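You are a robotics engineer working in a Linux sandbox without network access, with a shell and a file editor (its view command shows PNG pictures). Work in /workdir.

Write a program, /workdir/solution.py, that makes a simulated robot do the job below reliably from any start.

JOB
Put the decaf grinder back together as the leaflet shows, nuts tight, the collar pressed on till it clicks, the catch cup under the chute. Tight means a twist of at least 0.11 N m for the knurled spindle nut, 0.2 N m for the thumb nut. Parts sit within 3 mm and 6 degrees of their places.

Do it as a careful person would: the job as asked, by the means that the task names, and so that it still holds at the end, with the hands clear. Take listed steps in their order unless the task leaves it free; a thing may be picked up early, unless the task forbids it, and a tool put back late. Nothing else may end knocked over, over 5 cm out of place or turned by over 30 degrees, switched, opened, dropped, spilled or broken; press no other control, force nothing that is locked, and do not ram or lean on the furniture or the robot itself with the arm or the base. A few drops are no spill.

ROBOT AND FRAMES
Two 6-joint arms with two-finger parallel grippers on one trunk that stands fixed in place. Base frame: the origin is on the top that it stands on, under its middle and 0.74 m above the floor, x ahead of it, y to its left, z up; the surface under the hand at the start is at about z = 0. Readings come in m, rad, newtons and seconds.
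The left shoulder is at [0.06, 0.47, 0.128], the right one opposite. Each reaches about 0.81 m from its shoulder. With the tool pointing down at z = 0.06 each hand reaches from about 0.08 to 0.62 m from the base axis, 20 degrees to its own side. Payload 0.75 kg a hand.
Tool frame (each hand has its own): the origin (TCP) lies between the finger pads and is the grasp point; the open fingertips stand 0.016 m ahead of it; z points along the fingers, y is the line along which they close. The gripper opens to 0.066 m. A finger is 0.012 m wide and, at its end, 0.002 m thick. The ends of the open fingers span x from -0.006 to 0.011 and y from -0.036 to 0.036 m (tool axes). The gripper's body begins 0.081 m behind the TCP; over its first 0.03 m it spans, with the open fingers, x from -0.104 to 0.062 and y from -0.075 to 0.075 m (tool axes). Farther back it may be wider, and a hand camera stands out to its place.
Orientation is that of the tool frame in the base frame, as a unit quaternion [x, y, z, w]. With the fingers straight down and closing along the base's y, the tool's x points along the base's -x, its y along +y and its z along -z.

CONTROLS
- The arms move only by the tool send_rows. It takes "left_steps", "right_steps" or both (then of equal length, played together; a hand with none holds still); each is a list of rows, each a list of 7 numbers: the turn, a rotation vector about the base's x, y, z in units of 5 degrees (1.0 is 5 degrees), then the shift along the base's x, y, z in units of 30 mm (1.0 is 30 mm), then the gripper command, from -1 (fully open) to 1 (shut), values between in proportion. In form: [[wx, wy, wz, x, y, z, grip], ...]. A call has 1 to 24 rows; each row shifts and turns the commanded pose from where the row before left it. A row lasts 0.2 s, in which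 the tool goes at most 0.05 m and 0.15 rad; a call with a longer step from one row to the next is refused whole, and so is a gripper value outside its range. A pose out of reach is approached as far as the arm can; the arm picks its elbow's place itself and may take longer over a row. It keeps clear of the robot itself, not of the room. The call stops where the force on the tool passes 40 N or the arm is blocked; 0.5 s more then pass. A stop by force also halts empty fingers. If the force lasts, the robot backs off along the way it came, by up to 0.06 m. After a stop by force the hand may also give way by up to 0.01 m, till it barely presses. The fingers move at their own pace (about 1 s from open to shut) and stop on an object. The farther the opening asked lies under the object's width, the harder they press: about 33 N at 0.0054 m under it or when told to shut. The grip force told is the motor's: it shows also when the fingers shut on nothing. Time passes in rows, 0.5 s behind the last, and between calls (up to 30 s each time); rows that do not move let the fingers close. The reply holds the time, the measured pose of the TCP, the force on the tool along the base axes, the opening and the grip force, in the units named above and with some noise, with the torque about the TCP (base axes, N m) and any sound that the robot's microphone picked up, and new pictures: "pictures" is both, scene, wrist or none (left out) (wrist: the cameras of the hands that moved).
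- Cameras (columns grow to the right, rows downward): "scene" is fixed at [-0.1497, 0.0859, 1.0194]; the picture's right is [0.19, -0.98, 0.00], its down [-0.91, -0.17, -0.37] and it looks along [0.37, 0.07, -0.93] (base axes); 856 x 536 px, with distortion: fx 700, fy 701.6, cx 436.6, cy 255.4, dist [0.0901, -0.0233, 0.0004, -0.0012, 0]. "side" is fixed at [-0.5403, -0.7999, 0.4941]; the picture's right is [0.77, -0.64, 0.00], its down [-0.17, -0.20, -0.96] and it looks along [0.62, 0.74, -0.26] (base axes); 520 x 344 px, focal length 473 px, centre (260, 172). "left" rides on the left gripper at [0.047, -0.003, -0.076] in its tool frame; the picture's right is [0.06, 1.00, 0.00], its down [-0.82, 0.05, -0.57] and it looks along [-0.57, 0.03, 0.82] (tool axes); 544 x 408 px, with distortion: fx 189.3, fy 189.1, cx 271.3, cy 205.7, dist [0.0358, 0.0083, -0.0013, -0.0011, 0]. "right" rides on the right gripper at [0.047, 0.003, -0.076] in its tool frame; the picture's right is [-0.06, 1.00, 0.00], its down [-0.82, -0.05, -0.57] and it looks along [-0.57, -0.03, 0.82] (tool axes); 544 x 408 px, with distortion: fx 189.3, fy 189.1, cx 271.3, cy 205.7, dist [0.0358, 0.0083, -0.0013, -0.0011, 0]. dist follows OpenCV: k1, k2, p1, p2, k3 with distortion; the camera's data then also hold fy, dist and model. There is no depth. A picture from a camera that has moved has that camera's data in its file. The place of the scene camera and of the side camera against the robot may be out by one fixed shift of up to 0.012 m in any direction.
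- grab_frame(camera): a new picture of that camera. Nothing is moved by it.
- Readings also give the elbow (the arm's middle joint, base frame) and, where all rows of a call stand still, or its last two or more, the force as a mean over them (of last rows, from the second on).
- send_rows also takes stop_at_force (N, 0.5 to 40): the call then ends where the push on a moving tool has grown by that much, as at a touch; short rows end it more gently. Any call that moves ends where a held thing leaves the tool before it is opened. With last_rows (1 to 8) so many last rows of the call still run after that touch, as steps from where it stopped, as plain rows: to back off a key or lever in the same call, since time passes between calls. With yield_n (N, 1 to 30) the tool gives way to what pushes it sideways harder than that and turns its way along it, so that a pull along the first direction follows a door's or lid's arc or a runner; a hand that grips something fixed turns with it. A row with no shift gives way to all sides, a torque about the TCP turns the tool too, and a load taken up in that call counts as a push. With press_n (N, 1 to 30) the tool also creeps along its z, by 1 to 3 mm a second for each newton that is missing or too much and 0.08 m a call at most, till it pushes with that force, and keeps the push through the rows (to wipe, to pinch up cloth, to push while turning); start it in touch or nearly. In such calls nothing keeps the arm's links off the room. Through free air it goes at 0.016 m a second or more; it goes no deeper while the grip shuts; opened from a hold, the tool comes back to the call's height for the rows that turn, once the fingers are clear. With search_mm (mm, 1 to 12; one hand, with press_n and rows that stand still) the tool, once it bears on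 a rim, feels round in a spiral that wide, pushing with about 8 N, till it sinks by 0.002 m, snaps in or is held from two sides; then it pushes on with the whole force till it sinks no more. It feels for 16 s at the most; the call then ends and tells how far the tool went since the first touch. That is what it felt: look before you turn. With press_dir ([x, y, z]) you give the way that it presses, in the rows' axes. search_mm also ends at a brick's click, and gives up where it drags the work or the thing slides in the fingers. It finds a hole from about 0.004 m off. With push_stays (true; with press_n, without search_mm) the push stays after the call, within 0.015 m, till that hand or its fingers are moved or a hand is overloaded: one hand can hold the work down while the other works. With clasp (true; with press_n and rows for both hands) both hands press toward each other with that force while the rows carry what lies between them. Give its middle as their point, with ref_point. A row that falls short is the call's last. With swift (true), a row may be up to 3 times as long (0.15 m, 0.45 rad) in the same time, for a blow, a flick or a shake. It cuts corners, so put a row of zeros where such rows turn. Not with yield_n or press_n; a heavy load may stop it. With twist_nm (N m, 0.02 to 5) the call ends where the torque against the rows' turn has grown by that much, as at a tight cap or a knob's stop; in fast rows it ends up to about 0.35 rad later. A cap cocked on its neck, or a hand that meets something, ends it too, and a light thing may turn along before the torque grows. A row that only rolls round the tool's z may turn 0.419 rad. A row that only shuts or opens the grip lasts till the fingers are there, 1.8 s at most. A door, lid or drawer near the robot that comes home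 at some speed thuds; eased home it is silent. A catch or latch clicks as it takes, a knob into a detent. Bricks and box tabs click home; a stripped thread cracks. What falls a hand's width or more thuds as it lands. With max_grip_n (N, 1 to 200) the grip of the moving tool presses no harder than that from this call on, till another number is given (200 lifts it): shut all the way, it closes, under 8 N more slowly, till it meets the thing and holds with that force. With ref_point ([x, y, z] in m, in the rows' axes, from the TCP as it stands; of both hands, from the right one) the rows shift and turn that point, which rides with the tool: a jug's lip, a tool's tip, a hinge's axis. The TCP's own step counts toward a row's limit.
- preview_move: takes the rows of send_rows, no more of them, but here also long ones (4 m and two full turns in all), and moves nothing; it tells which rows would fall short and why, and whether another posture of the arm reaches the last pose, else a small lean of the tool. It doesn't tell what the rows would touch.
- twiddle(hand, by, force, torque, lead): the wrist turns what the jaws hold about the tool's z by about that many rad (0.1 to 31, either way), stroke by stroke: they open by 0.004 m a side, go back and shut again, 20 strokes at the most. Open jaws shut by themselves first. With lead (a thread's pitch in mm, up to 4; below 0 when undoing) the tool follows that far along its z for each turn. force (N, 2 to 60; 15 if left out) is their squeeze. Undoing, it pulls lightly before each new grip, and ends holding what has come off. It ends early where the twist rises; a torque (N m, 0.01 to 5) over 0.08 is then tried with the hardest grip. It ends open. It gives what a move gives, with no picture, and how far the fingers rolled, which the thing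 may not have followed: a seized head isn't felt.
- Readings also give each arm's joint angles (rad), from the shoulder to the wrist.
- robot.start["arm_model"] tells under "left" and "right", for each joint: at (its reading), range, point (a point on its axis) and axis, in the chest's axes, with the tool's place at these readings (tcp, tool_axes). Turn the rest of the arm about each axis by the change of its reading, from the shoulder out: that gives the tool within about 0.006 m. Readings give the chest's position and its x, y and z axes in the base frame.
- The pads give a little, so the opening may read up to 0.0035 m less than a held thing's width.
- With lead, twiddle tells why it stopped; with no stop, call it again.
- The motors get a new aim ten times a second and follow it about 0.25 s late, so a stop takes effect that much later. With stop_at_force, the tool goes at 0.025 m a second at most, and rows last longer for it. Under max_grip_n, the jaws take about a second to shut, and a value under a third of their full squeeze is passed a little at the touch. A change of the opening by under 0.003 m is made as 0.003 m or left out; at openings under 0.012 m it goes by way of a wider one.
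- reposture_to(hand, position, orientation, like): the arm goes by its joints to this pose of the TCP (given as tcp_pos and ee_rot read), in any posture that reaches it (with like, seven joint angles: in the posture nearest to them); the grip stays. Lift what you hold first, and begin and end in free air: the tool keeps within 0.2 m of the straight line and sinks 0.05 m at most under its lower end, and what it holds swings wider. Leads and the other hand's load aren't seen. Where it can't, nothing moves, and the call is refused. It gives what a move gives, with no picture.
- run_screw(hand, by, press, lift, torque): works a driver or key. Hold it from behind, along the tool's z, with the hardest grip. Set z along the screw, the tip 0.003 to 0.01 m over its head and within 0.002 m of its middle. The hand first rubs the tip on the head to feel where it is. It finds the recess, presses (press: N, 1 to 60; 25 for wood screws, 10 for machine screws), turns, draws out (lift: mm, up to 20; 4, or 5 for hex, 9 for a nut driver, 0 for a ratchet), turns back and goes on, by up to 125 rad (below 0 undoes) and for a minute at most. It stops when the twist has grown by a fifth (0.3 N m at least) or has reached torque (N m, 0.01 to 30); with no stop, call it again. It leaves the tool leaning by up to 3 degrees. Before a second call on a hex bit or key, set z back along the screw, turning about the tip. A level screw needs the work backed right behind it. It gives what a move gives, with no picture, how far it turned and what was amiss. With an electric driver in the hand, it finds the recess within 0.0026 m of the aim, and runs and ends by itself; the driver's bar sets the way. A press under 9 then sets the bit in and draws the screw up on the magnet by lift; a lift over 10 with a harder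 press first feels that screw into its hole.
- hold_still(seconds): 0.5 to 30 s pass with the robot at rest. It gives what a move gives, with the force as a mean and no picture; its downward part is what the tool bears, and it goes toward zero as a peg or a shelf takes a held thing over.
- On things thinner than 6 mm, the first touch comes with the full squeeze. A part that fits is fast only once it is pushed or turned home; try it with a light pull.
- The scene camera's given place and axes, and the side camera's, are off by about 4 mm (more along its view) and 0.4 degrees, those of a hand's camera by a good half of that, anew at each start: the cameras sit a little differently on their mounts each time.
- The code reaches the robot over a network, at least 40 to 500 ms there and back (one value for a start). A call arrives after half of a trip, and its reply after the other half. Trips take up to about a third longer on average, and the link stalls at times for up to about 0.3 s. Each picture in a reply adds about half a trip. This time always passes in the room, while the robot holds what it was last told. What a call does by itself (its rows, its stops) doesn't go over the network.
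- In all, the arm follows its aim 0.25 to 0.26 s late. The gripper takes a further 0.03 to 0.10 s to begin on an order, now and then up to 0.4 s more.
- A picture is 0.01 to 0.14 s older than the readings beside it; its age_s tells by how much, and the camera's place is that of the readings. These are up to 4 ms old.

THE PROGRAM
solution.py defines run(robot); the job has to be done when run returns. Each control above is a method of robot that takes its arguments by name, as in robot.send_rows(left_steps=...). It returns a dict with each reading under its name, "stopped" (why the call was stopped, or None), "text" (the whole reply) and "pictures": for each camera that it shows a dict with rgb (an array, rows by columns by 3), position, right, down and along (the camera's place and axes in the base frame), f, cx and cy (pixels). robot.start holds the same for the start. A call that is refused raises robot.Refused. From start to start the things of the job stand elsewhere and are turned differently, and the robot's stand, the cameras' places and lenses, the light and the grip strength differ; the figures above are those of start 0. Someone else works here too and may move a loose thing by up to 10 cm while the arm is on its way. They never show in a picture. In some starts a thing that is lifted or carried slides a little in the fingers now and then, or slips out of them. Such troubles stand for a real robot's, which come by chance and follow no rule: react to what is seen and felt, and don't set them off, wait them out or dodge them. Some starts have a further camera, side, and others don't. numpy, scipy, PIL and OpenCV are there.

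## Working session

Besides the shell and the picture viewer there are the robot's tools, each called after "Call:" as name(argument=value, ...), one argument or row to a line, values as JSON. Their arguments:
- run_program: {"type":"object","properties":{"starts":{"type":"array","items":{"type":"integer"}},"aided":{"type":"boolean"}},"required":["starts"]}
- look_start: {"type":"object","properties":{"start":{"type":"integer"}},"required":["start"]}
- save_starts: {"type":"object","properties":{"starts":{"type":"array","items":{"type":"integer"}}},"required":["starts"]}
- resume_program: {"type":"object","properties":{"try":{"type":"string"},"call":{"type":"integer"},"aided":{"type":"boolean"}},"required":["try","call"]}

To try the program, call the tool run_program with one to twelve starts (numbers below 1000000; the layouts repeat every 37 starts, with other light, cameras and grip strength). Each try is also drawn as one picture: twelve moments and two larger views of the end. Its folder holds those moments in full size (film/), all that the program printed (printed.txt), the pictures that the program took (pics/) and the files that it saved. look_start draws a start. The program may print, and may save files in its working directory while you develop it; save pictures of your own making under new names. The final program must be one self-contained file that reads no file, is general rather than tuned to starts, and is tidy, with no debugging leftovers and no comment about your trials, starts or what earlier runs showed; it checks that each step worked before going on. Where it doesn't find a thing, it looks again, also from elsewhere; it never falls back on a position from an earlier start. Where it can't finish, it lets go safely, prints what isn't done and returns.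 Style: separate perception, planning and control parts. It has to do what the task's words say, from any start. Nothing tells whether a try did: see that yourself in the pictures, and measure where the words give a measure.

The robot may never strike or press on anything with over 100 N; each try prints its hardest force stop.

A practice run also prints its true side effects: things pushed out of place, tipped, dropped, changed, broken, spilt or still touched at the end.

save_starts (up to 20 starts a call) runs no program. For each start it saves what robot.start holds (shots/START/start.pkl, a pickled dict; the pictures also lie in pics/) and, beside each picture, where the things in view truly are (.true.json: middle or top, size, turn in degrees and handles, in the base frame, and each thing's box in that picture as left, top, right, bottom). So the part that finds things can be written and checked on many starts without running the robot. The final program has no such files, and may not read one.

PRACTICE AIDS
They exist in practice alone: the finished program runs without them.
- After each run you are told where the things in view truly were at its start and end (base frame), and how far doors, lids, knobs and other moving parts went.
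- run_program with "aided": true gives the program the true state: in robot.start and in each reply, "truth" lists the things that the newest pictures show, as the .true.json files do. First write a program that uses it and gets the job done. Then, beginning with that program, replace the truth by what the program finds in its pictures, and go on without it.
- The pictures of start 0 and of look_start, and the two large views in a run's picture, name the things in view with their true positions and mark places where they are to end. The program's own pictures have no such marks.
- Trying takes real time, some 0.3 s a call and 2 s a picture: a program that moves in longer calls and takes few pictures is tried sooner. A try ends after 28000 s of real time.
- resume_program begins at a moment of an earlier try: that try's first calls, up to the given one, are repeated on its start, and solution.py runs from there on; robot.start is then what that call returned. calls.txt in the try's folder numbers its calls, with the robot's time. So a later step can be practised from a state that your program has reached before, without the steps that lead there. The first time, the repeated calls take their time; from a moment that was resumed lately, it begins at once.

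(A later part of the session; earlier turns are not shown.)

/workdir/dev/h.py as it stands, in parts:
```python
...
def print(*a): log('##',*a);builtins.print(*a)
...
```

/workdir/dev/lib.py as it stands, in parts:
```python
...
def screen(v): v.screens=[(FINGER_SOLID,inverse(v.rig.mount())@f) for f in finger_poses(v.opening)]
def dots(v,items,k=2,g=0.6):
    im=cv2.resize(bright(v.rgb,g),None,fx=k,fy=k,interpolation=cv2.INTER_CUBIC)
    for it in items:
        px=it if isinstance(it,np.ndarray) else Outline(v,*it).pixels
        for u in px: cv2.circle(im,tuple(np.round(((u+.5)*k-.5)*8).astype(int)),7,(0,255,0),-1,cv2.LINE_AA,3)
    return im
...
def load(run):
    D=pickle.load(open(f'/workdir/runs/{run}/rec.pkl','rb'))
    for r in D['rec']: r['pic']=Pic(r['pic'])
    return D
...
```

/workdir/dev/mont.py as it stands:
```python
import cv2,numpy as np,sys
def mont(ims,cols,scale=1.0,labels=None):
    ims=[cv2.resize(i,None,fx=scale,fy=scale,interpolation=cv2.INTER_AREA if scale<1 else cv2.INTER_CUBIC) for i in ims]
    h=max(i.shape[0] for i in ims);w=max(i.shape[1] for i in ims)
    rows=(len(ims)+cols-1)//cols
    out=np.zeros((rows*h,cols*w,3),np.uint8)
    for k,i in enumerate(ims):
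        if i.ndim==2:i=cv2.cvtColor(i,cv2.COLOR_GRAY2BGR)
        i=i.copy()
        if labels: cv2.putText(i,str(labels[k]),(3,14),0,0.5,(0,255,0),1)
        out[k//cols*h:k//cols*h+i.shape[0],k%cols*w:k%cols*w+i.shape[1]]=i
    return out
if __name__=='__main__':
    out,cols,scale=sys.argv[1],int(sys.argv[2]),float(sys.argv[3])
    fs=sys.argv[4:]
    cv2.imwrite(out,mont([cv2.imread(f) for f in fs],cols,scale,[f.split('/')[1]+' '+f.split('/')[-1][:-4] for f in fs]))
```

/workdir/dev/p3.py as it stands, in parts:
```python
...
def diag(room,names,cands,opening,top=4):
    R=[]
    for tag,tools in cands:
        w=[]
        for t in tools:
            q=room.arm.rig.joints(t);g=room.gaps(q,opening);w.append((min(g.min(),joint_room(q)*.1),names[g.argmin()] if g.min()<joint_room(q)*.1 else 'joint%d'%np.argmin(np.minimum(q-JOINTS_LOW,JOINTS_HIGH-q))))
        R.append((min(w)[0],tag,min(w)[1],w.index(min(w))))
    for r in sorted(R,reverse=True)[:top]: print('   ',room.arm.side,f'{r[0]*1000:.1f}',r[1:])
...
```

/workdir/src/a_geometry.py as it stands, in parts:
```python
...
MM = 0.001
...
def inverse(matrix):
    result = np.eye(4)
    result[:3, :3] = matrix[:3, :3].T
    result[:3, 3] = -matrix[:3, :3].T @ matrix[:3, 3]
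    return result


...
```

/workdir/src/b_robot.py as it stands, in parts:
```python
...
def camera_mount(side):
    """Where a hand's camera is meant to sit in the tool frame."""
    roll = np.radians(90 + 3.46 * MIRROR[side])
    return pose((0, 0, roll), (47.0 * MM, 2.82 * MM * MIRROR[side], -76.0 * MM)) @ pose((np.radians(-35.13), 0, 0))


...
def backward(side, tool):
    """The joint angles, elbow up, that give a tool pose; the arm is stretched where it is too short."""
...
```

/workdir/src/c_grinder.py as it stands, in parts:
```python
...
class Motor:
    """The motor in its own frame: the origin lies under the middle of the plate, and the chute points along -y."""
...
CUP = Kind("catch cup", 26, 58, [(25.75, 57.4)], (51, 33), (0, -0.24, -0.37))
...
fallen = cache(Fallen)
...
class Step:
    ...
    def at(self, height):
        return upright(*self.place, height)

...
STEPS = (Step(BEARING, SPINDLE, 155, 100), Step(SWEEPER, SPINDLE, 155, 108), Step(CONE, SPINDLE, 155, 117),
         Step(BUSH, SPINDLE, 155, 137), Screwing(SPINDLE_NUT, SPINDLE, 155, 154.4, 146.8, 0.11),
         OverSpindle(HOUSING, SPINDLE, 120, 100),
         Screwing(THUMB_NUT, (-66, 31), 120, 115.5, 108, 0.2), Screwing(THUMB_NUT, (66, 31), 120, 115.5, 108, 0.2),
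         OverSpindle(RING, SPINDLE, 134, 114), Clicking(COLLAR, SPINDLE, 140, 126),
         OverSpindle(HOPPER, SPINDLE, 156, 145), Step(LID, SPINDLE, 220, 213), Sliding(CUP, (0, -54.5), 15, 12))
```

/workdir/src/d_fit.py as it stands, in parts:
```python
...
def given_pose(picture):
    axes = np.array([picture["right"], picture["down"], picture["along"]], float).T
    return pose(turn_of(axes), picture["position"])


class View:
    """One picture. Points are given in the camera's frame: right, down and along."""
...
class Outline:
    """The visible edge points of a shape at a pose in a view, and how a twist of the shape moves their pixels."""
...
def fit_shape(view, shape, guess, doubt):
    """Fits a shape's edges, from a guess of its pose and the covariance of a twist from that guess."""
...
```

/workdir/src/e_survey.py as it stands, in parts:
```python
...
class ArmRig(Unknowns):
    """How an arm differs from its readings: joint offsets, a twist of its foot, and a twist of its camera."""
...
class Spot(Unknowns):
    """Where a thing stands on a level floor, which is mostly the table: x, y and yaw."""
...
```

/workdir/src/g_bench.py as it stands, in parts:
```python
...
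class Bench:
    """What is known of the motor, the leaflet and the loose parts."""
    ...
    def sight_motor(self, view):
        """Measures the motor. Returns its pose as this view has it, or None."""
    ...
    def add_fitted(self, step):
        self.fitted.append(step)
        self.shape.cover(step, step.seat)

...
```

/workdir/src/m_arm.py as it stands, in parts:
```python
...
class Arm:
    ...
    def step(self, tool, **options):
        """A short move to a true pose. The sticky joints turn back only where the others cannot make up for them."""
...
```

Call:
run_program(
  starts=[626109,622129,389835,355414,530109,683614,269087,607496,298536,323096],
)

```text
start 626109: the program ran to its end; ended at 1718 s after 920 calls; force stops 0; side effects: none; picture: runs/046_start626109/film.png
truly, at the start (base frame, m): grinder motor middle [0.382, 0.188, 0.078], turned 178.0 degrees; brass bearing middle [0.347, 0.027, 0.004], turned 177.0 degrees; sweeper middle [0.146, 0.242, 0.005], turned 99.0 degrees; cone burr middle [0.274, 0.35, 0.01], turned -52.0 degrees; red bush middle [0.307, 0.056, 0.005], turned 176.0 degrees; burr housing middle [0.365, 0.408, 0.017], turned 92.0 degrees; ring burr middle [0.216, 0.209, 0.014], turned -23.0 degrees; bean hopper middle [0.463, -0.25, 0.038], turned -160.0 degrees; knobbed lid middle [0.351, -0.102, 0.014], turned 22.0 degrees; catch cup middle [0.603, -0.133, 0.029], turned -39.0 degrees; knurled spindle nut middle [0.254, 0.5, 0.006], turned -156.0 degrees; thumb nut middle [0.254, -0.069, 0.007], turned -123.0 degrees; thumb nut middle [0.434, -0.02, 0.007], turned -34.0 degrees; grind collar middle [0.18, -0.213, 0.015], turned 65.0 degrees; tap handle middle [0.275, -0.43, 0.07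], turned 90.0 degrees; tap handle middle [0.335, -0.43, 0.07], turned 90.0 degrees
truly, at the end (base frame, m): grinder motor middle [0.379, 0.191, 0.078], turned 177.0 degrees; brass bearing middle [0.378, 0.16, 0.104], turned -142.0 degrees; sweeper middle [0.378, 0.16, 0.112], turned 132.0 degrees; cone burr middle [0.377, 0.16, 0.127], turned -70.0 degrees; red bush middle [0.378, 0.159, 0.141], turned 37.0 degrees; burr housing middle [0.377, 0.16, 0.117], turned -3.0 degrees; ring burr middle [0.378, 0.159, 0.128], turned -83.0 degrees; bean hopper middle [0.377, 0.16, 0.183], turned -72.0 degrees; knobbed lid middle [0.376, 0.16, 0.227], turned 35.0 degrees; catch cup middle [0.381, 0.247, 0.041], turned -128.0 degrees; knurled spindle nut middle [0.377, 0.16, 0.153], turned 174.0 degrees; thumb nut middle [0.443, 0.156, 0.115], turned -58.0 degrees; thumb nut middle [0.311, 0.164, 0.115], turned 150.0 degrees; grind collar middle [0.377, 0.16, 0.141], turned 122.0 degrees; tap handle middle [0.275, -0.43, 0.07], turned 90.0 degrees; tap handle middle [0.335, -0.43, 0.07], turned 90.0 degrees
Trying again: the catch cup is not where it was seen.
The grinder is back together.

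start 622129: the program ran to its end; ended at 1172 s after 741 calls; force stops 1, the hardest at 40 N; side effects: none; picture: runs/046_start622129/film.png
truly, at the start (base frame, m): grinder motor middle [0.324, 0.21, 0.078], turned 161.0 degrees; brass bearing middle [0.195, 0.478, 0.004], turned -60.0 degrees; sweeper middle [0.402, 0.362, 0.005], turned 89.0 degrees; cone burr middle [0.163, 0.231, 0.01], turned 113.0 degrees; red bush middle [0.227, 0.379, 0.005], turned -50.0 degrees; burr housing middle [0.34, 0.506, 0.017], turned -114.0 degrees; ring burr middle [0.117, 0.163, 0.014], turned -77.0 degrees; bean hopper middle [0.122, 0.024, 0.038], turned -56.0 degrees; knobbed lid middle [0.467, -0.033, 0.014], turned -112.0 degrees; catch cup middle [0.117, -0.143, 0.029], turned 61.0 degrees; knurled spindle nut middle [0.24, 0.561, 0.006], turned -9.0 degrees; thumb nut middle [0.321, 0.02, 0.007], turned 134.0 degrees; thumb nut middle [0.56, 0.023, 0.007], turned -65.0 degrees; grind collar middle [0.309, -0.126, 0.015], turned -154.0 degrees; grinder leaflet middle [0.569, 0.34, 0.133], turned -90.0 degrees; tap handle middle [0.285, -0.38, 0.07], turned 90.0 degrees
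truly, at the end (base frame, m): grinder motor middle [0.324, 0.21, 0.078], turned 161.0 degrees; brass bearing middle [0.314, 0.181, 0.104], turned -110.0 degrees; cone burr middle [0.314, 0.18, 0.127], turned -87.0 degrees; red bush middle [0.314, 0.181, 0.141], turned -135.0 degrees; burr housing middle [0.314, 0.181, 0.117], turned 161.0 degrees; ring burr middle [0.314, 0.18, 0.128], turned -52.0 degrees; bean hopper middle [0.313, 0.181, 0.183], turned -75.0 degrees; knobbed lid middle [0.313, 0.181, 0.227], turned -42.0 degrees; catch cup middle [0.342, 0.261, 0.041], turned 41.0 degrees; knurled spindle nut middle [0.314, 0.181, 0.153], turned -56.0 degrees; thumb nut middle [0.376, 0.159, 0.115], turned -170.0 degrees; thumb nut middle [0.251, 0.203, 0.115], turned 152.0 degrees; grind collar middle [0.314, 0.181, 0.141], turned 7.0 degrees; tap handle middle [0.225, -0.38, 0.07], turned 90.0 degrees; tap handle middle [0.285, -0.38, 0.07], turned 90.0 degrees; tap handle middle [0.345, -0.38, 0.07], turned 90.0 degrees
The grinder is back together.

start 389835: the program ran to its end; ended at 1185 s after 840 calls; force stops 0; side effects: none; picture: runs/046_start389835/film.png
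truly, at the start (base frame, m): grinder motor middle [0.38, 0.175, 0.078], turned -87.0 degrees; brass bearing middle [0.449, 0.426, 0.004], turned -128.0 degrees; sweeper middle [0.164, 0.165, 0.005], turned 104.0 degrees; cone burr middle [0.208, 0.251, 0.01], turned -109.0 degrees; red bush middle [0.299, 0.459, 0.005], turned -63.0 degrees; burr housing middle [0.412, 0.535, 0.017], turned -167.0 degrees; ring burr middle [0.164, -0.047, 0.014], turned 97.0 degrees; bean hopper middle [0.311, -0.017, 0.038], turned -85.0 degrees; knobbed lid middle [0.383, -0.129, 0.014], turned 35.0 degrees; catch cup middle [0.072, -0.098, 0.029], turned -136.0 degrees; knurled spindle nut middle [0.488, 0.308, 0.006], turned 52.0 degrees; thumb nut middle [0.333, 0.327, 0.007], turned -17.0 degrees; thumb nut middle [0.394, -0.026, 0.007], turned -68.0 degrees; grind collar middle [0.203, 0.036, 0.015], turned -82.0 degrees; grinder leaflet middle [0.625, 0.287, 0.133], turned -91.0 degrees; tap handle middle [0.335, -0.43, 0.07], turned 90.0 degrees
truly, at the end (base frame, m): grinder motor middle [0.38, 0.176, 0.078], turned -88.0 degrees; brass bearing middle [0.411, 0.176, 0.104], turned -172.0 degrees; sweeper middle [0.411, 0.176, 0.112], turned 137.0 degrees; cone burr middle [0.411, 0.177, 0.127], turned -93.0 degrees; red bush middle [0.411, 0.177, 0.141], turned -107.0 degrees; burr housing middle [0.411, 0.177, 0.117], turned 91.0 degrees; ring burr middle [0.411, 0.177, 0.128], turned 130.0 degrees; bean hopper middle [0.41, 0.176, 0.183], turned -68.0 degrees; knobbed lid middle [0.41, 0.176, 0.227], turned -10.0 degrees; catch cup middle [0.324, 0.175, 0.041], turned 47.0 degrees; thumb nut middle [0.409, 0.243, 0.115], turned 154.0 degrees; thumb nut middle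 [0.412, 0.111, 0.115], turned -105.0 degrees; grind collar middle [0.411, 0.177, 0.141], turned -51.0 degrees; tap handle middle [0.275, -0.43, 0.07], turned 90.0 degrees; tap handle middle [0.335, -0.43, 0.07], turned 90.0 degrees; tap handle middle [0.395, -0.43, 0.07], turned 90.0 degrees
The grinder is back together.

start 355414: the program ran to its end; ended at 1296 s after 866 calls; force stops 0; side effects: none; picture: runs/046_start355414/film.png
truly, at the start (base frame, m): grinder motor middle [0.407, 0.235, 0.078], turned -92.0 degrees; brass bearing middle [0.338, 0.543, 0.004], turned 163.0 degrees; sweeper middle [0.28, 0.503, 0.005], turned 2.0 degrees; cone burr middle [0.237, 0.39, 0.01], turned -24.0 degrees; red bush middle [0.193, 0.298, 0.005], turned -142.0 degrees; burr housing middle [0.422, 0.507, 0.017], turned -71.0 degrees; ring burr middle [0.242, 0.028, 0.014], turned -90.0 degrees; bean hopper middle [0.514, 0.08, 0.038], turned -131.0 degrees; knobbed lid middle [0.5, -0.097, 0.014], turned 125.0 degrees; catch cup middle [0.35, -0.206, 0.029], turned 54.0 degrees; knurled spindle nut middle [0.306, 0.406, 0.006], turned -64.0 degrees; thumb nut middle [0.264, 0.103, 0.007], turned 176.0 degrees; thumb nut middle [0.179, 0.174, 0.007], turned 55.0 degrees; grind collar middle [0.36, -0.006, 0.015], turned 133.0 degrees; tap handle middle [0.275, -0.38, 0.07], turned 90.0 degrees; tap handle middle [0.335, -0.38, 0.07], turned 90.0 degrees
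truly, at the end (base frame, m): grinder motor middle [0.407, 0.236, 0.078], turned -92.0 degrees; sweeper middle [0.438, 0.235, 0.112], turned -32.0 degrees; cone burr middle [0.438, 0.234, 0.127], turned -31.0 degrees; red bush middle [0.438, 0.234, 0.141], turned -112.0 degrees; burr housing middle [0.437, 0.235, 0.117], turned -91.0 degrees; ring burr middle [0.438, 0.234, 0.128], turned -64.0 degrees; bean hopper middle [0.437, 0.234, 0.183], turned -119.0 degrees; knobbed lid middle [0.437, 0.234, 0.227], turned -148.0 degrees; catch cup middle [0.351, 0.238, 0.041], turned -101.0 degrees; knurled spindle nut middle [0.438, 0.235, 0.153], turned -26.0 degrees; thumb nut middle [0.436, 0.169, 0.115], turned -47.0 degrees; thumb nut middle [0.439, 0.301, 0.115], turned -152.0 degrees; grind collar middle [0.437, 0.235, 0.141], turned 162.0 degrees; tap handle middle [0.275, -0.38, 0.07], turned 90.0 degrees; tap handle middle [0.335, -0.38, 0.07], turned 90.0 degrees; tap lever middle [0.275, -0.44, 0.037], turned -90.0 degrees
Trying again: the thumb nut is not where it was seen.
Trying again: the thumb nut is not where it was seen.
The grinder is back together.

start 530109: the program ran to its end; ended at 1548 s after 892 calls; force stops 0; side effects: none; picture: runs/046_start530109/film.png
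truly, at the start (base frame, m): grinder motor middle [0.386, 0.152, 0.078], turned 95.0 degrees; brass bearing middle [0.235, 0.521, 0.004], turned -61.0 degrees; sweeper middle [0.235, 0.237, 0.005], turned 87.0 degrees; cone burr middle [0.164, 0.287, 0.01], turned 77.0 degrees; red bush middle [0.222, 0.379, 0.005], turned -157.0 degrees; burr housing middle [0.442, 0.443, 0.017], turned -98.0 degrees; ring burr middle [0.329, -0.054, 0.014], turned -129.0 degrees; bean hopper middle [0.611, -0.004, 0.038], turned -142.0 degrees; knobbed lid middle [0.189, 0.144, 0.014], turned -167.0 degrees; catch cup middle [0.226, -0.18, 0.029], turned -172.0 degrees; knurled spindle nut middle [0.145, 0.222, 0.006], turned 37.0 degrees; thumb nut middle [0.361, 0.351, 0.007], turned -177.0 degrees; thumb nut middle [0.076, -0.033, 0.007], turned 131.0 degrees; grind collar middle [0.436, -0.159, 0.015], turned -157.0 degrees; grinder leaflet middle [0.614, 0.273, 0.133], turned -89.0 degrees; tap handle middle [0.335, -0.43, 0.07], turned 90.0 degrees
truly, at the end (base frame, m): grinder motor middle [0.385, 0.152, 0.078], turned 95.0 degrees; sweeper middle [0.354, 0.149, 0.112], turned 50.0 degrees; cone burr middle [0.355, 0.148, 0.127], turned 88.0 degrees; burr housing middle [0.355, 0.149, 0.117], turned -85.0 degrees; ring burr middle [0.354, 0.149, 0.128], turned -109.0 degrees; bean hopper middle [0.354, 0.148, 0.183], turned 27.0 degrees; knobbed lid middle [0.354, 0.149, 0.227], turned -132.0 degrees; catch cup middle [0.442, 0.155, 0.041], turned -9.0 degrees; knurled spindle nut middle [0.354, 0.149, 0.153], turned 95.0 degrees; thumb nut middle [0.36, 0.083, 0.115], turned 25.0 degrees; thumb nut middle [0.349, 0.215, 0.115], turned -130.0 degrees; grind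 collar middle [0.355, 0.149, 0.141], turned -76.0 degrees; tap handle middle [0.275, -0.43, 0.07], turned 90.0 degrees; tap handle middle [0.335, -0.43, 0.07], turned 90.0 degrees; tap handle middle [0.395, -0.43, 0.07], turned 90.0 degrees; tap lever middle [0.275, -0.49, 0.037], turned -90.0 degrees
Trying again: the thumb nut is not where it was seen.
The grinder is back together.

start 683614: the program ran to its end; ended at 1199 s after 853 calls; force stops 0; side effects: none; picture: runs/046_start683614/film.png
truly, at the start (base frame, m): grinder motor middle [0.342, 0.158, 0.078], turned -89.0 degrees; brass bearing middle [0.251, 0.371, 0.004], turned -10.0 degrees; sweeper middle [0.275, 0.428, 0.005], turned 105.0 degrees; cone burr middle [0.169, 0.171, 0.01], turned -99.0 degrees; red bush middle [0.183, 0.398, 0.005], turned 159.0 degrees; burr housing middle [0.438, 0.397, 0.017], turned -84.0 degrees; ring burr middle [0.521, 0.058, 0.014], turned 73.0 degrees; bean hopper middle [0.173, -0.192, 0.038], turned 158.0 degrees; knobbed lid middle [0.495, -0.124, 0.014], turned 12.0 degrees; catch cup middle [0.384, -0.006, 0.029], turned 75.0 degrees; knurled spindle nut middle [0.191, 0.453, 0.006], turned -166.0 degrees; thumb nut middle [0.306, -0.249, 0.007], turned -4.0 degrees; thumb nut middle [0.173, 0.086, 0.007], turned 2.0 degrees; grind collar middle [0.299, -0.129, 0.015], turned 8.0 degrees; grinder leaflet middle [0.612, 0.365, 0.133], turned -90.0 degrees
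truly, at the end (base frame, m): grinder motor middle [0.342, 0.159, 0.078], turned -89.0 degrees; sweeper middle [0.373, 0.16, 0.112], turned 45.0 degrees; cone burr middle [0.373, 0.159, 0.127], turned -68.0 degrees; burr housing middle [0.373, 0.16, 0.117], turned -89.0 degrees; ring burr middle [0.373, 0.159, 0.128], turned 73.0 degrees; bean hopper middle [0.373, 0.16, 0.183], turned -64.0 degrees; knobbed lid middle [0.373, 0.161, 0.227], turned 89.0 degrees; catch cup middle [0.287, 0.158, 0.041], turned 71.0 degrees; knurled spindle nut middle [0.373, 0.159, 0.153], turned -156.0 degrees; thumb nut middle [0.374, 0.093, 0.115], turned 79.0 degrees; thumb nut middle [0.372, 0.225, 0.115], turned 152.0 degrees; grind collar middle [0.373, 0.16, 0.141], turned 116.0 degrees; tap handle middle [0.275, -0.43, 0.07], turned 90.0 degrees; tap handle middle [0.335, -0.43, 0.07], turned 90.0 degrees; tap handle middle [0.395, -0.43, 0.07], turned 90.0 degrees; tap lever middle [0.275, -0.49, 0.037], turned -90.0 degrees
The grinder is back together.

start 269087: the program ran to its end; ended at 1165 s after 813 calls; force stops 0; side effects: none; picture: runs/046_start269087/film.png
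truly, at the start (base frame, m): grinder motor middle [0.398, 0.17, 0.078], turned -92.0 degrees; brass bearing middle [0.471, 0.377, 0.004], turned -89.0 degrees; sweeper middle [0.238, 0.447, 0.005], turned -97.0 degrees; cone burr middle [0.237, 0.304, 0.01], turned 81.0 degrees; red bush middle [0.19, 0.549, 0.005], turned 96.0 degrees; burr housing middle [0.369, 0.463, 0.017], turned -173.0 degrees; ring burr middle [0.261, 0.372, 0.014], turned 121.0 degrees; bean hopper middle [0.228, -0.007, 0.038], turned -147.0 degrees; knobbed lid middle [0.389, -0.028, 0.014], turned 176.0 degrees; catch cup middle [0.141, -0.023, 0.029], turned 3.0 degrees; knurled spindle nut middle [0.292, 0.299, 0.006], turned 135.0 degrees; thumb nut middle [0.235, 0.159, 0.007], turned 43.0 degrees; thumb nut middle [0.152, 0.227, 0.007], turned -133.0 degrees; grind collar middle [0.587, -0.01, 0.015], turned -152.0 degrees; tap handle middle [0.275, -0.38, 0.07], turned 90.0 degrees; tap handle middle [0.335, -0.38, 0.07], turned 90.0 degrees
truly, at the end (base frame, m): grinder motor middle [0.397, 0.171, 0.078], turned -92.0 degrees; cone burr middle [0.429, 0.17, 0.127], turned 18.0 degrees; burr housing middle [0.429, 0.17, 0.117], turned 88.0 degrees; ring burr middle [0.428, 0.171, 0.128], turned 107.0 degrees; bean hopper middle [0.429, 0.17, 0.183], turned -119.0 degrees; knobbed lid middle [0.429, 0.169, 0.227], turned -170.0 degrees; catch cup middle [0.34, 0.174, 0.041], turned -166.0 degrees; knurled spindle nut middle [0.428, 0.17, 0.153], turned -152.0 degrees; thumb nut middle [0.426, 0.104, 0.115], turned 173.0 degrees; thumb nut middle [0.431, 0.236, 0.115], turned -6.0 degrees; grind collar middle [0.429, 0.17, 0.141], turned -49.0 degrees; tap handle middle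 [0.275, -0.38, 0.07], turned 90.0 degrees; tap handle middle [0.335, -0.38, 0.07], turned 90.0 degrees; tap lever middle [0.275, -0.44, 0.037], turned -90.0 degrees; tap handle middle [0.395, -0.38, 0.07], turned 90.0 degrees; tap lever middle [0.335, -0.44, 0.037], turned -90.0 degrees
The grinder is back together.

start 607496: the program ran to its end; ended at 1431 s after 844 calls; force stops 0; side effects: none; picture: runs/046_start607496/film.png
truly, at the start (base frame, m): grinder motor middle [0.312, 0.18, 0.078], turned 10.0 degrees; brass bearing middle [0.312, 0.393, 0.004], turned 140.0 degrees; sweeper middle [0.298, 0.569, 0.005], turned -59.0 degrees; cone burr middle [0.162, 0.124, 0.01], turned -164.0 degrees; red bush middle [0.072, 0.286, 0.005], turned 130.0 degrees; burr housing middle [0.394, 0.384, 0.017], turned -98.0 degrees; ring burr middle [0.115, 0.209, 0.014], turned -108.0 degrees; bean hopper middle [0.552, -0.007, 0.038], turned -157.0 degrees; knobbed lid middle [0.197, -0.044, 0.014], turned 167.0 degrees; catch cup middle [0.304, -0.206, 0.029], turned 65.0 degrees; knurled spindle nut middle [0.247, 0.42, 0.006], turned -6.0 degrees; thumb nut middle [0.214, -0.12, 0.007], turned -57.0 degrees; thumb nut middle [0.294, 0.319, 0.007], turned 35.0 degrees; grind collar middle [0.349, -0.005, 0.015], turned 102.0 degrees; tap handle middle [0.285, -0.38, 0.07], turned 90.0 degrees; tap handle middle [0.345, -0.38, 0.07], turned 90.0 degrees
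truly, at the end (base frame, m): grinder motor middle [0.312, 0.179, 0.078], turned 10.0 degrees; brass bearing middle [0.307, 0.21, 0.104], turned 106.0 degrees; sweeper middle [0.307, 0.209, 0.112], turned 135.0 degrees; cone burr middle [0.307, 0.209, 0.127], turned -86.0 degrees; burr housing middle [0.307, 0.209, 0.117], turned -170.0 degrees; ring burr middle [0.306, 0.209, 0.128], turned -80.0 degrees; bean hopper middle [0.307, 0.21, 0.183], turned -10.0 degrees; knobbed lid middle [0.307, 0.211, 0.227], turned -168.0 degrees; catch cup middle [0.322, 0.124, 0.041], turned -73.0 degrees; knurled spindle nut middle [0.307, 0.21, 0.153], turned 52.0 degrees; thumb nut middle [0.372, 0.221, 0.115], turned -83.0 degrees; thumb nut middle [0.242, 0.198, 0.115], turned -104.0 degrees; grind collar middle [0.307, 0.209, 0.141], turned 113.0 degrees; tap handle middle [0.225, -0.38, 0.07], turned 90.0 degrees; tap handle middle [0.285, -0.38, 0.07], turned 90.0 degrees; tap handle middle [0.345, -0.38, 0.07], turned 90.0 degrees
Trying again: the sweeper has slid in the fingers.
The grinder is back together.

start 298536: the program ran to its end; ended at 1448 s after 869 calls; force stops 0; side effects: none; picture: runs/046_start298536/film.png
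truly, at the start (base frame, m): grinder motor middle [0.38, 0.182, 0.078], turned -94.0 degrees; brass bearing middle [0.352, 0.607, 0.004], turned -135.0 degrees; sweeper middle [0.231, 0.282, 0.005], turned -50.0 degrees; cone burr middle [0.543, 0.538, 0.01], turned -56.0 degrees; red bush middle [0.285, 0.509, 0.005], turned -3.0 degrees; burr housing middle [0.42, 0.39, 0.017], turned -91.0 degrees; ring burr middle [0.464, -0.061, 0.014], turned 59.0 degrees; bean hopper middle [0.299, -0.012, 0.038], turned -6.0 degrees; knobbed lid middle [0.213, 0.157, 0.014], turned 11.0 degrees; catch cup middle [0.297, -0.134, 0.029], turned -111.0 degrees; knurled spindle nut middle [0.479, 0.482, 0.006], turned -5.0 degrees; thumb nut middle [0.325, 0.368, 0.007], turned 58.0 degrees; thumb nut middle [0.151, -0.131, 0.007], turned 110.0 degrees; grind collar middle [0.39, -0.246, 0.015], turned -102.0 degrees; grinder leaflet middle [0.617, 0.271, 0.133], turned -88.0 degrees; tap handle middle [0.275, -0.43, 0.07], turned 90.0 degrees
truly, at the end (base frame, m): grinder motor middle [0.379, 0.186, 0.078], turned -94.0 degrees; sweeper middle [0.41, 0.184, 0.112], turned -50.0 degrees; cone burr middle [0.409, 0.184, 0.127], turned -1.0 degrees; burr housing middle [0.409, 0.184, 0.117], turned -94.0 degrees; ring burr middle [0.41, 0.184, 0.128], turned -35.0 degrees; bean hopper middle [0.41, 0.184, 0.183], turned 20.0 degrees; knobbed lid middle [0.409, 0.185, 0.227], turned 37.0 degrees; catch cup middle [0.323, 0.191, 0.041], turned -11.0 degrees; thumb nut middle [0.415, 0.249, 0.115], turned 159.0 degrees; thumb nut middle [0.404, 0.118, 0.115], turned 137.0 degrees; grind collar middle [0.409, 0.184, 0.141], turned -1.0 degrees; tap handle middle [0.275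, -0.43, 0.07], turned 90.0 degrees; tap handle middle [0.335, -0.43, 0.07], turned 90.0 degrees; tap handle middle [0.395, -0.43, 0.07], turned 90.0 degrees; tap lever middle [0.275, -0.49, 0.037], turned -90.0 degrees; tap lever middle [0.335, -0.49, 0.037], turned -90.0 degrees
Trying again: the thumb nut is not where it was seen.
The grinder is back together.

start 323096: the program ran to its end; ended at 1192 s after 853 calls; force stops 0; side effects: none; picture: runs/046_start323096/film.png
truly, at the start (base frame, m): grinder motor middle [0.333, 0.283, 0.078], turned 97.0 degrees; brass bearing middle [0.328, 0.459, 0.004], turned -133.0 degrees; sweeper middle [0.193, 0.408, 0.005], turned 164.0 degrees; cone burr middle [0.324, 0.541, 0.01], turned 134.0 degrees; red bush middle [0.197, 0.193, 0.005], turned -176.0 degrees; burr housing middle [0.195, 0.602, 0.017], turned 19.0 degrees; ring burr middle [0.131, 0.02, 0.014], turned 163.0 degrees; bean hopper middle [0.407, -0.013, 0.038], turned -153.0 degrees; knobbed lid middle [0.124, 0.146, 0.014], turned -142.0 degrees; catch cup middle [0.323, -0.126, 0.029], turned 44.0 degrees; knurled spindle nut middle [0.152, 0.34, 0.006], turned -71.0 degrees; thumb nut middle [0.311, -0.006, 0.007], turned -109.0 degrees; thumb nut middle [0.52, 0.074, 0.007], turned 166.0 degrees; grind collar middle [0.305, 0.093, 0.015], turned -56.0 degrees; tap handle middle [0.285, -0.33, 0.07], turned 90.0 degrees; tap handle middle [0.345, -0.33, 0.07], turned 90.0 degrees
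truly, at the end (base frame, m): grinder motor middle [0.331, 0.281, 0.078], turned 96.0 degrees; sweeper middle [0.3, 0.277, 0.112], turned 141.0 degrees; cone burr middle [0.3, 0.278, 0.127], turned 80.0 degrees; burr housing middle [0.3, 0.278, 0.117], turned -84.0 degrees; ring burr middle [0.3, 0.277, 0.128], turned 154.0 degrees; bean hopper middle [0.3, 0.278, 0.183], turned -27.0 degrees; knobbed lid middle [0.299, 0.278, 0.227], turned -106.0 degrees; catch cup middle [0.385, 0.286, 0.041], turned -68.0 degrees; knurled spindle nut middle [0.3, 0.278, 0.153], turned 75.0 degrees; thumb nut middle [0.307, 0.212, 0.115], turned -2.0 degrees; thumb nut middle [0.293, 0.344, 0.115], turned -56.0 degrees; grind collar middle [0.3, 0.278, 0.141], turned -34.0 degrees; tap handle middle [0.225, -0.33, 0.07], turned 90.0 degrees; tap handle middle [0.285, -0.33, 0.07], turned 90.0 degrees; tap handle middle [0.345, -0.33, 0.07], turned 90.0 degrees; tap lever middle [0.225, -0.39, 0.037], turned -90.0 degrees
Trying again: the red bush has slid in the fingers.
Trying again: the burr housing is not where it was seen.
The grinder is back together.
```

```bash
cd /workdir; ls runs/046_start269087 runs/046_start269087/pics | head -20; ls runs/046_start269087/pics | wc -l; ls runs/046_start269087/film; tail -5 runs/046_start269087/calls.txt; cat runs/046_start269087/printed.txt
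```

```text
runs/046_start269087:
calls.txt
film
film.png
pics
printed.txt
solution.py

runs/046_start269087/pics:
000_left.json
000_left.png
000_right.json
000_right.png
000_scene.json
000_scene.png
000_side.json
000_side.png
006_scene.json
006_scene.png
008_left.json
228
00_0s.png
01_42s.png
02_81s.png
03_136s.png
04_191s.png
05_270s.png
06_414s.png
07_570s.png
08_747s.png
09_872s.png
10_1019s.png
11_1165s.png
809 1154.2 s send_rows
810 1160.5 s send_rows
811 1161.4 s send_rows
812 1161.5 s grab_frame
813 1165.1 s send_rows
The grinder is back together.
```

View /workdir/runs/046_start269087/film.png

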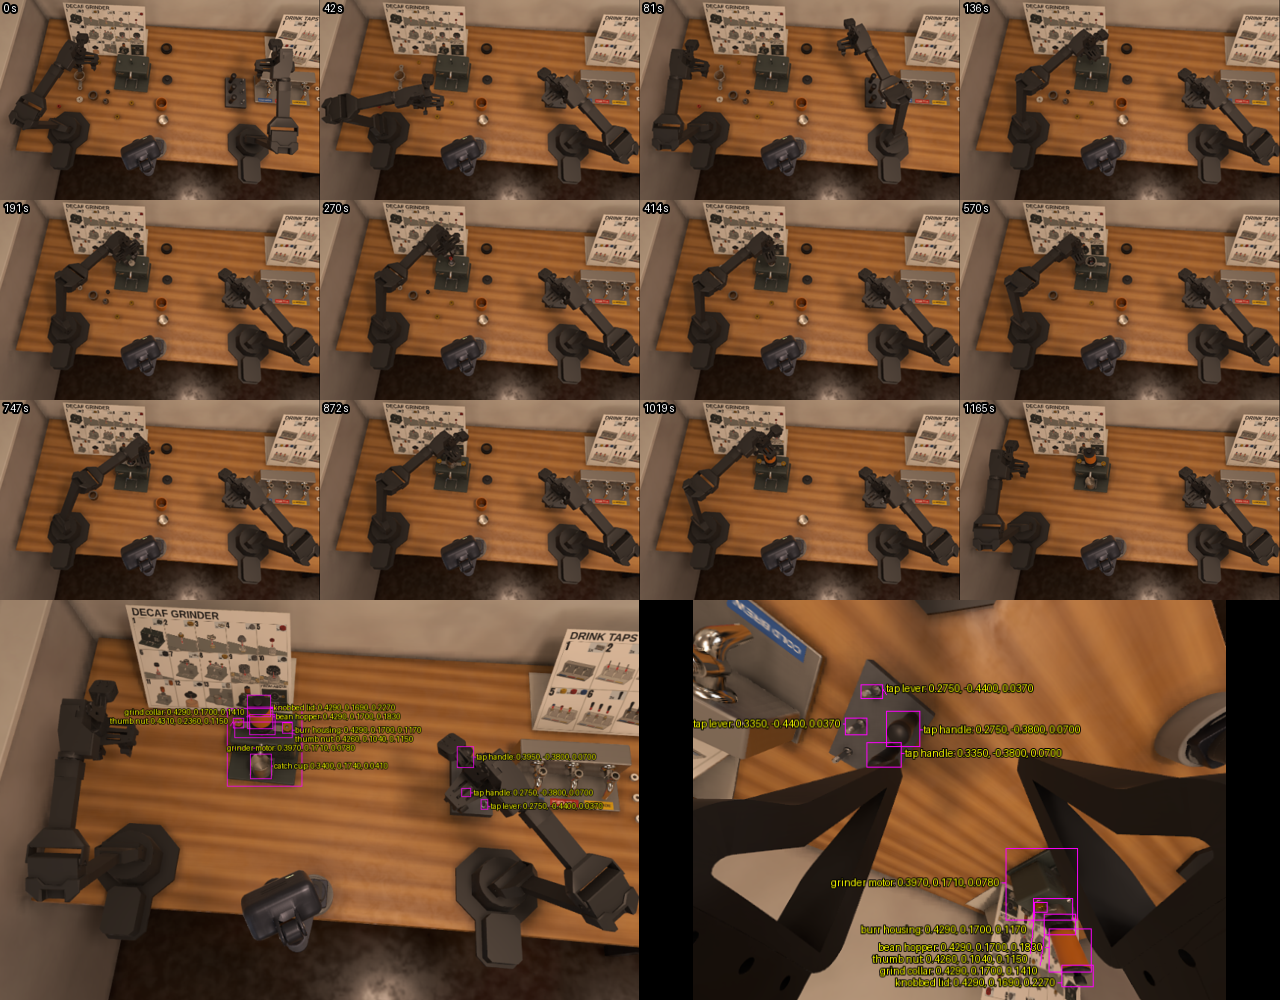

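```bash
cd /workdir; cat > dev/judge.py <<'EOF'
import numpy as np
def judge(name,motor,axis,nuts,cup):
    # motor frame from the two studs (66,31), (-66,31) and the parts on the spindle
    nuts=np.array(nuts,float);sp=(np.mean(axis,axis=0)*len(axis)+nuts.sum(0))/(len(axis)+2)
    d=nuts[0]-nuts[1];y0=np.radians(motor[2]);a=np.arctan2(d[1],d[0]);a=y0+(a-y0+np.pi/2)%np.pi-np.pi/2;a=(a+y0)/2
    R=np.array([[np.cos(a),-np.sin(a)],[np.sin(a),np.cos(a)]]);l=R.T@(np.array(cup)-sp)+[0,31]
    print(name,'cup local',l.round(1),'off',np.hypot(l[0],l[1]+55).round(1),'worst on axis',np.hypot(*(np.array(axis)-sp).T).max().round(1))
if __name__=='__main__':
    judge(626109,(379,191,177),[(378,160),(378,160),(377,160),(378,159),(377,160),(378,159),(377,160),(376,160),(377,160),(377,160)],[(443,156),(311,164)],(381,247))
    judge(622129,(324,210,161),[(314,181),(314,180),(314,181),(314,181),(314,180),(313,181),(313,181),(314,181),(314,181)],[(376,159),(251,203)],(342,261))
    judge(389835,(380,176,-88),[(411,176),(411,176),(411,177),(411,177),(411,177),(411,177),(410,176),(410,176),(411,177)],[(409,243),(412,111)],(324,175))
    judge(355414,(407,236,-92),[(438,235),(438,234),(438,234),(437,235),(438,234),(437,234),(437,234),(438,235),(437,235)],[(436,169),(439,301)],(351,238))
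    judge(530109,(385,152,95),[(354,149),(355,148),(355,149),(354,149),(354,148),(354,149),(354,149),(355,149)],[(360,83),(349,215)],(442,155))
    judge(683614,(342,159,-89),[(373,160),(373,159),(373,160),(373,159),(373,160),(373,161),(373,159),(373,160)],[(374,93),(372,225)],(287,158))
    judge(269087,(397,171,-92),[(429,170),(429,170),(428,171),(429,170),(429,169),(428,170),(429,170)],[(426,104),(431,236)],(340,174))
    judge(607496,(312,179,10),[(307,210),(307,209),(307,209),(307,209),(306,209),(307,210),(307,211),(307,210),(307,209)],[(372,221),(242,198)],(322,124))
    judge(298536,(379,186,-94),[(410,184),(409,184),(409,184),(410,184),(410,184),(409,185),(409,184)],[(415,249),(404,118)],(323,191))
    judge(323096,(331,281,96),[(300,277),(300,278),(300,278),(300,277),(300,278),(299,278),(300,278),(300,278)],[(307,212),(293,344)],(385,286))
EOF
python3 dev/judge.py; cd runs/046_start269087; tail -42 calls.txt | awk '{printf "%s:%s:%s ",$1,$2,$4}'; ls pics | tail -16 | tr '\n' ' '
```

```text
626109 cup local [  1.2 -56.2] off 1.7 worst on axis 1.3
622129 cup local [ -0.3 -54. ] off 1.0 worst on axis 0.9
389835 cup local [ -0.9 -55.7] off 1.1 worst on axis 1.0
355414 cup local [ -1.  -55.6] off 1.1 worst on axis 0.8
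530109 cup local [ -1.3 -56.8] off 2.2 worst on axis 1.0
683614 cup local [  0.2 -55. ] off 0.2 worst on axis 1.4
269087 cup local [ -0.8 -57.8] off 2.9 worst on axis 1.2
607496 cup local [ -0.  -55.9] off 0.9 worst on axis 1.5
298536 cup local [ -0.3 -55.7] off 0.8 worst on axis 1.1
323096 cup local [ -0.8 -54.5] off 0.9 worst on axis 0.9
772:1103.8:grab_frame 773:1106.5:send_rows 774:1106.6:grab_frame 775:1108.4:send_rows 776:1109.6:send_rows 777:1110.6:send_rows 778:1111.6:send_rows 779:1111.8:grab_frame 780:1114.1:send_rows 781:1115.5:send_rows 782:1115.6:grab_frame 783:1116.8:send_rows 784:1117.6:send_rows 785:1118.7:send_rows 786:1119.5:send_rows 787:1120.3:send_rows 788:1121.1:send_rows 789:1121.9:send_rows 790:1122.8:reposture_to 791:1123.8:send_rows 792:1125.6:send_rows 793:1131.5:send_rows 794:1131.7:grab_frame 795:1138.0:send_rows 796:1139.0:send_rows 797:1141.1:send_rows 798:1142.1:send_rows 799:1143.6:send_rows 800:1144.8:send_rows 801:1146.0:send_rows 802:1147.1:send_rows 803:1148.1:send_rows 804:1148.9:send_rows 805:1149.7:send_rows 806:1150.5:send_rows 807:1151.3:reposture_to 808:1152.4:send_rows 809:1154.2:send_rows 810:1160.5:send_rows 811:1161.4:send_rows 812:1161.5:grab_frame 813:1165.1:send_rows 816_left.json 816_left.png 818_left.json 818_left.png 827_left.json 827_left.png 829_left.json 829_left.png 834_left.json 834_left.png 837_left.json 837_left.png 849_left.json 849_left.png 868_left.json 868_left.png 
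```

```bash
cd /workdir; ls shots | head -5; ls shots/0 shots/0/pics 2>/dev/null | head -20; python3 - <<'EOF'
import json,glob
f=sorted(glob.glob('/workdir/shots/0/**/*scene*.true.json',recursive=True))[0]
d=json.load(open(f));print(type(d),d.keys() if isinstance(d,dict) else len(d))
L=d if isinstance(d,list) else list(d.values())[0]
for t in L:
    if 'cup' in t['name'] or 'motor' in t['name'] or 'place' in str(t): print(t)
EOF
cat runs/046_start269087/pics/849_left.json; python3 - <<'EOF'
import cv2,numpy as np
P='/workdir/runs/046_start269087/pics/'
ims=[cv2.imread(P+f'{n}_left.png') for n in (829,837,849,868)]
ims=[(255*(i/255.)**.6).astype(np.uint8) for i in ims]
cv2.imwrite('/tmp/a.png',np.vstack([np.hstack(ims[:2]),np.hstack(ims[2:])]))
EOF
```

```text
0
1
10
11
12
shots/0:
pics
start.pkl

shots/0/pics:
000_left.json
000_left.png
000_left.true.json
000_right.json
000_right.png
000_right.true.json
000_scene.json
000_scene.png
000_scene.true.json
000_side.json
000_side.png
000_side.true.json
<class 'dict'> dict_keys(['time_s', 'things'])
{"position": [0.2883, 0.2635, 0.2429], "right": [0.8381, 0.5456, -0.0003], "down": [0.3411, -0.5236, 0.7806], "along": [0.4257, -0.6544, -0.625], "f": 189.3, "cx": 271.3, "cy": 205.7, "fy": 189.1, "dist": [0.0358, 0.0083, -0.0013, -0.0011, 0], "model": "radial", "age_s": 0.041}Traceback (most recent call last):
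  File "<stdin>", line 5, in <module>
TypeError: 'float' object is not iterable
```

View /tmp/a.png

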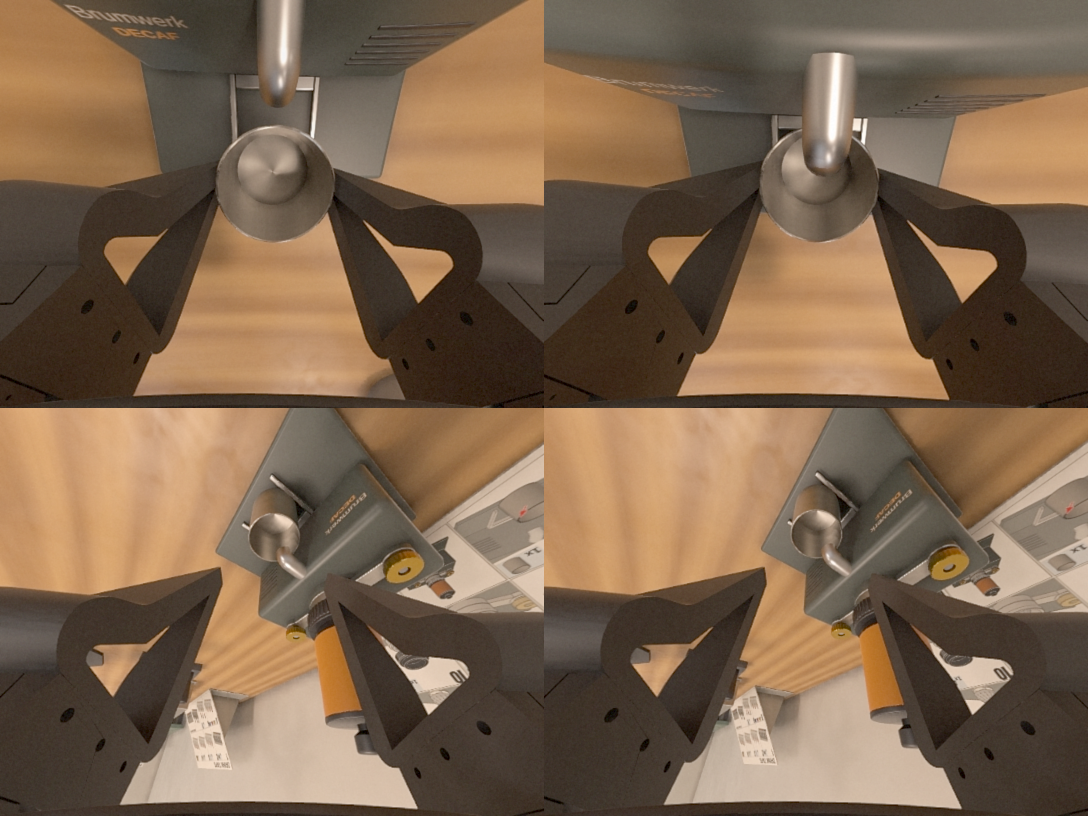

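View /workdir/start0/pics/000_scene.png

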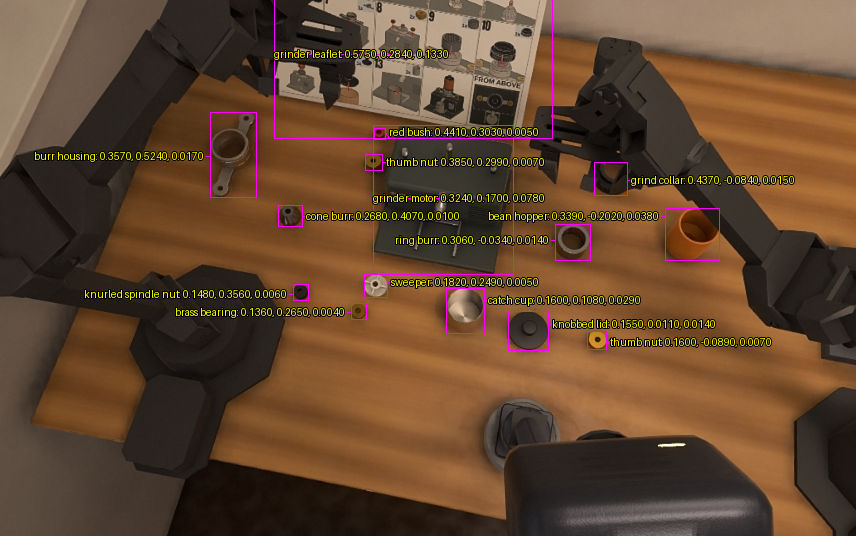

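```bash
cd /workdir; cat > dev/g2.py <<'EOF'
from lib import *
T={626109:((379,191,177),(1.2,-56.2)),622129:((324,210,161),(-.3,-54)),389835:((380,176,-88),(-.9,-55.7)),355414:((407,236,-92),(-1,-55.6)),530109:((385,152,95),(-1.3,-56.8)),683614:((342,159,-89),(.2,-55)),269087:((397,171,-92),(-.8,-57.8)),607496:((312,179,10),(0,-55.9)),298536:((379,186,-94),(-.3,-55.7)),323096:((331,281,96),(-.8,-54.5))}
def last_views(st,n=1,run='046'):
    fs=sorted(glob.glob(f'/workdir/runs/{run}_start{st}/pics/*t.png'),key=lambda f:int(f.split('/')[-1].split('_')[0]))[-n:]
    for f in fs:
        p=json.load(open(f[:-3]+'json'));p['rgb']=cv2.imread(f)[...,::-1].copy();h='left' if 'left' in f.split('/')[-1] else 'right'
        rig=ArmRig(h);v=View(p,rig,backward(h,given_pose(p)@inverse(camera_mount(h))));v.opening=.057;screen(v);v.rgb=p['rgb'];v.f=f;yield v
def setup(v,m):
    b=Bench();b.motor=Spot(m[0]*MM,m[1]*MM,np.radians(m[2]),.002,.01)
    for s in STEPS: b.add_fitted(s)
    b.sight_motor(v);b.sight_motor(v);return b
if __name__=='__main__':
  ims=[]
  for st,(m,c) in T.items():
    for v in last_views(st):
        b=setup(v,m);M=b.sight_motor(v);q=b.last;step=STEPS[-1];seen=inverse(v.camera)@M
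        it=[(b.shape,seen)];o=Outline(v,b.shape,seen).pixels
        v.screens += [(block, seen) for block in Motor.blocks];out=[]
        for shape in (CUP,fallen(CUP,0.)):
            f=fit_shape(v,shape,seen@step.at(step.seat),np.diag(np.square([0.002, 0.002, 0.002, 0.003, 0.003, 0.0002])))
            out+=[(inverse(seen)@f.place)[:2,3]*1000-c,round(f.quality,2)]
        print(st,v.rig.side,'eye',inverse(seen)[:3,3]*1000,np.array(q),*out)
        px=Outline(v,shape,f.place).pixels;im=dots(v,[o,px],4);u=(px.mean(0)*4).astype(int);im=cv2.copyMakeBorder(im,200,200,200,200,0)
        ims.append(im[u[1]+40:u[1]+360,u[0]+40:u[0]+360])
  cv2.imwrite('/tmp/a.png',np.vstack([np.hstack(ims[:5]),np.hstack(ims[5:])])[...,::-1])
EOF
cd dev; python3 g2.py
```

```text
626109 left eye [  96.65 -100.23  242.87] [0.85 0.82] [-1.51  0.08] 0.83 [0.13 0.34] 0.74
622129 left eye [105.13 -69.94 242.63] [0.81 0.74] [-0.9  -0.68] 0.95 [ 0.31 -0.03] 0.77
389835 left eye [ -93.38 -107.33  242.88] [0.81 0.85] [0.7  2.13] 0.91 [-0.29  0.95] 0.66
355414 left eye [ -50.1  -152.55  238.7 ] [0.69 0.75] [-1.02 -0.73] 0.89 [-1.42 -2.11] 0.6
530109 left eye [  90.98 -118.23  235.93] [0.67 0.84] [1.17 2.91] 0.86 [1.87 2.05] 0.63
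683614 left eye [ -90.38 -104.77  243.12] [0.75 0.85] [-0.55  1.55] 0.79 [-1.84  0.04] 0.62
269087 left eye [ -88.01 -117.29  248.73] [0.78 0.84] [1.09 2.12] 0.82 [-0.15  0.97] 0.66
607496 left eye [-97.38 -90.85 240.47] [0.63 0.82] [0.86 1.7 ] 0.86 [-0.34  0.62] 0.65
298536 left eye [ -41.91 -151.83  242.16] [0.7  0.75] [-1.    0.65] 0.83 [-1.77 -0.72] 0.49
323096 left eye [  93.92 -116.13  241.35] [0.65 0.85] [1.18 1.76] 0.9 [1.75 1.03] 0.58
```

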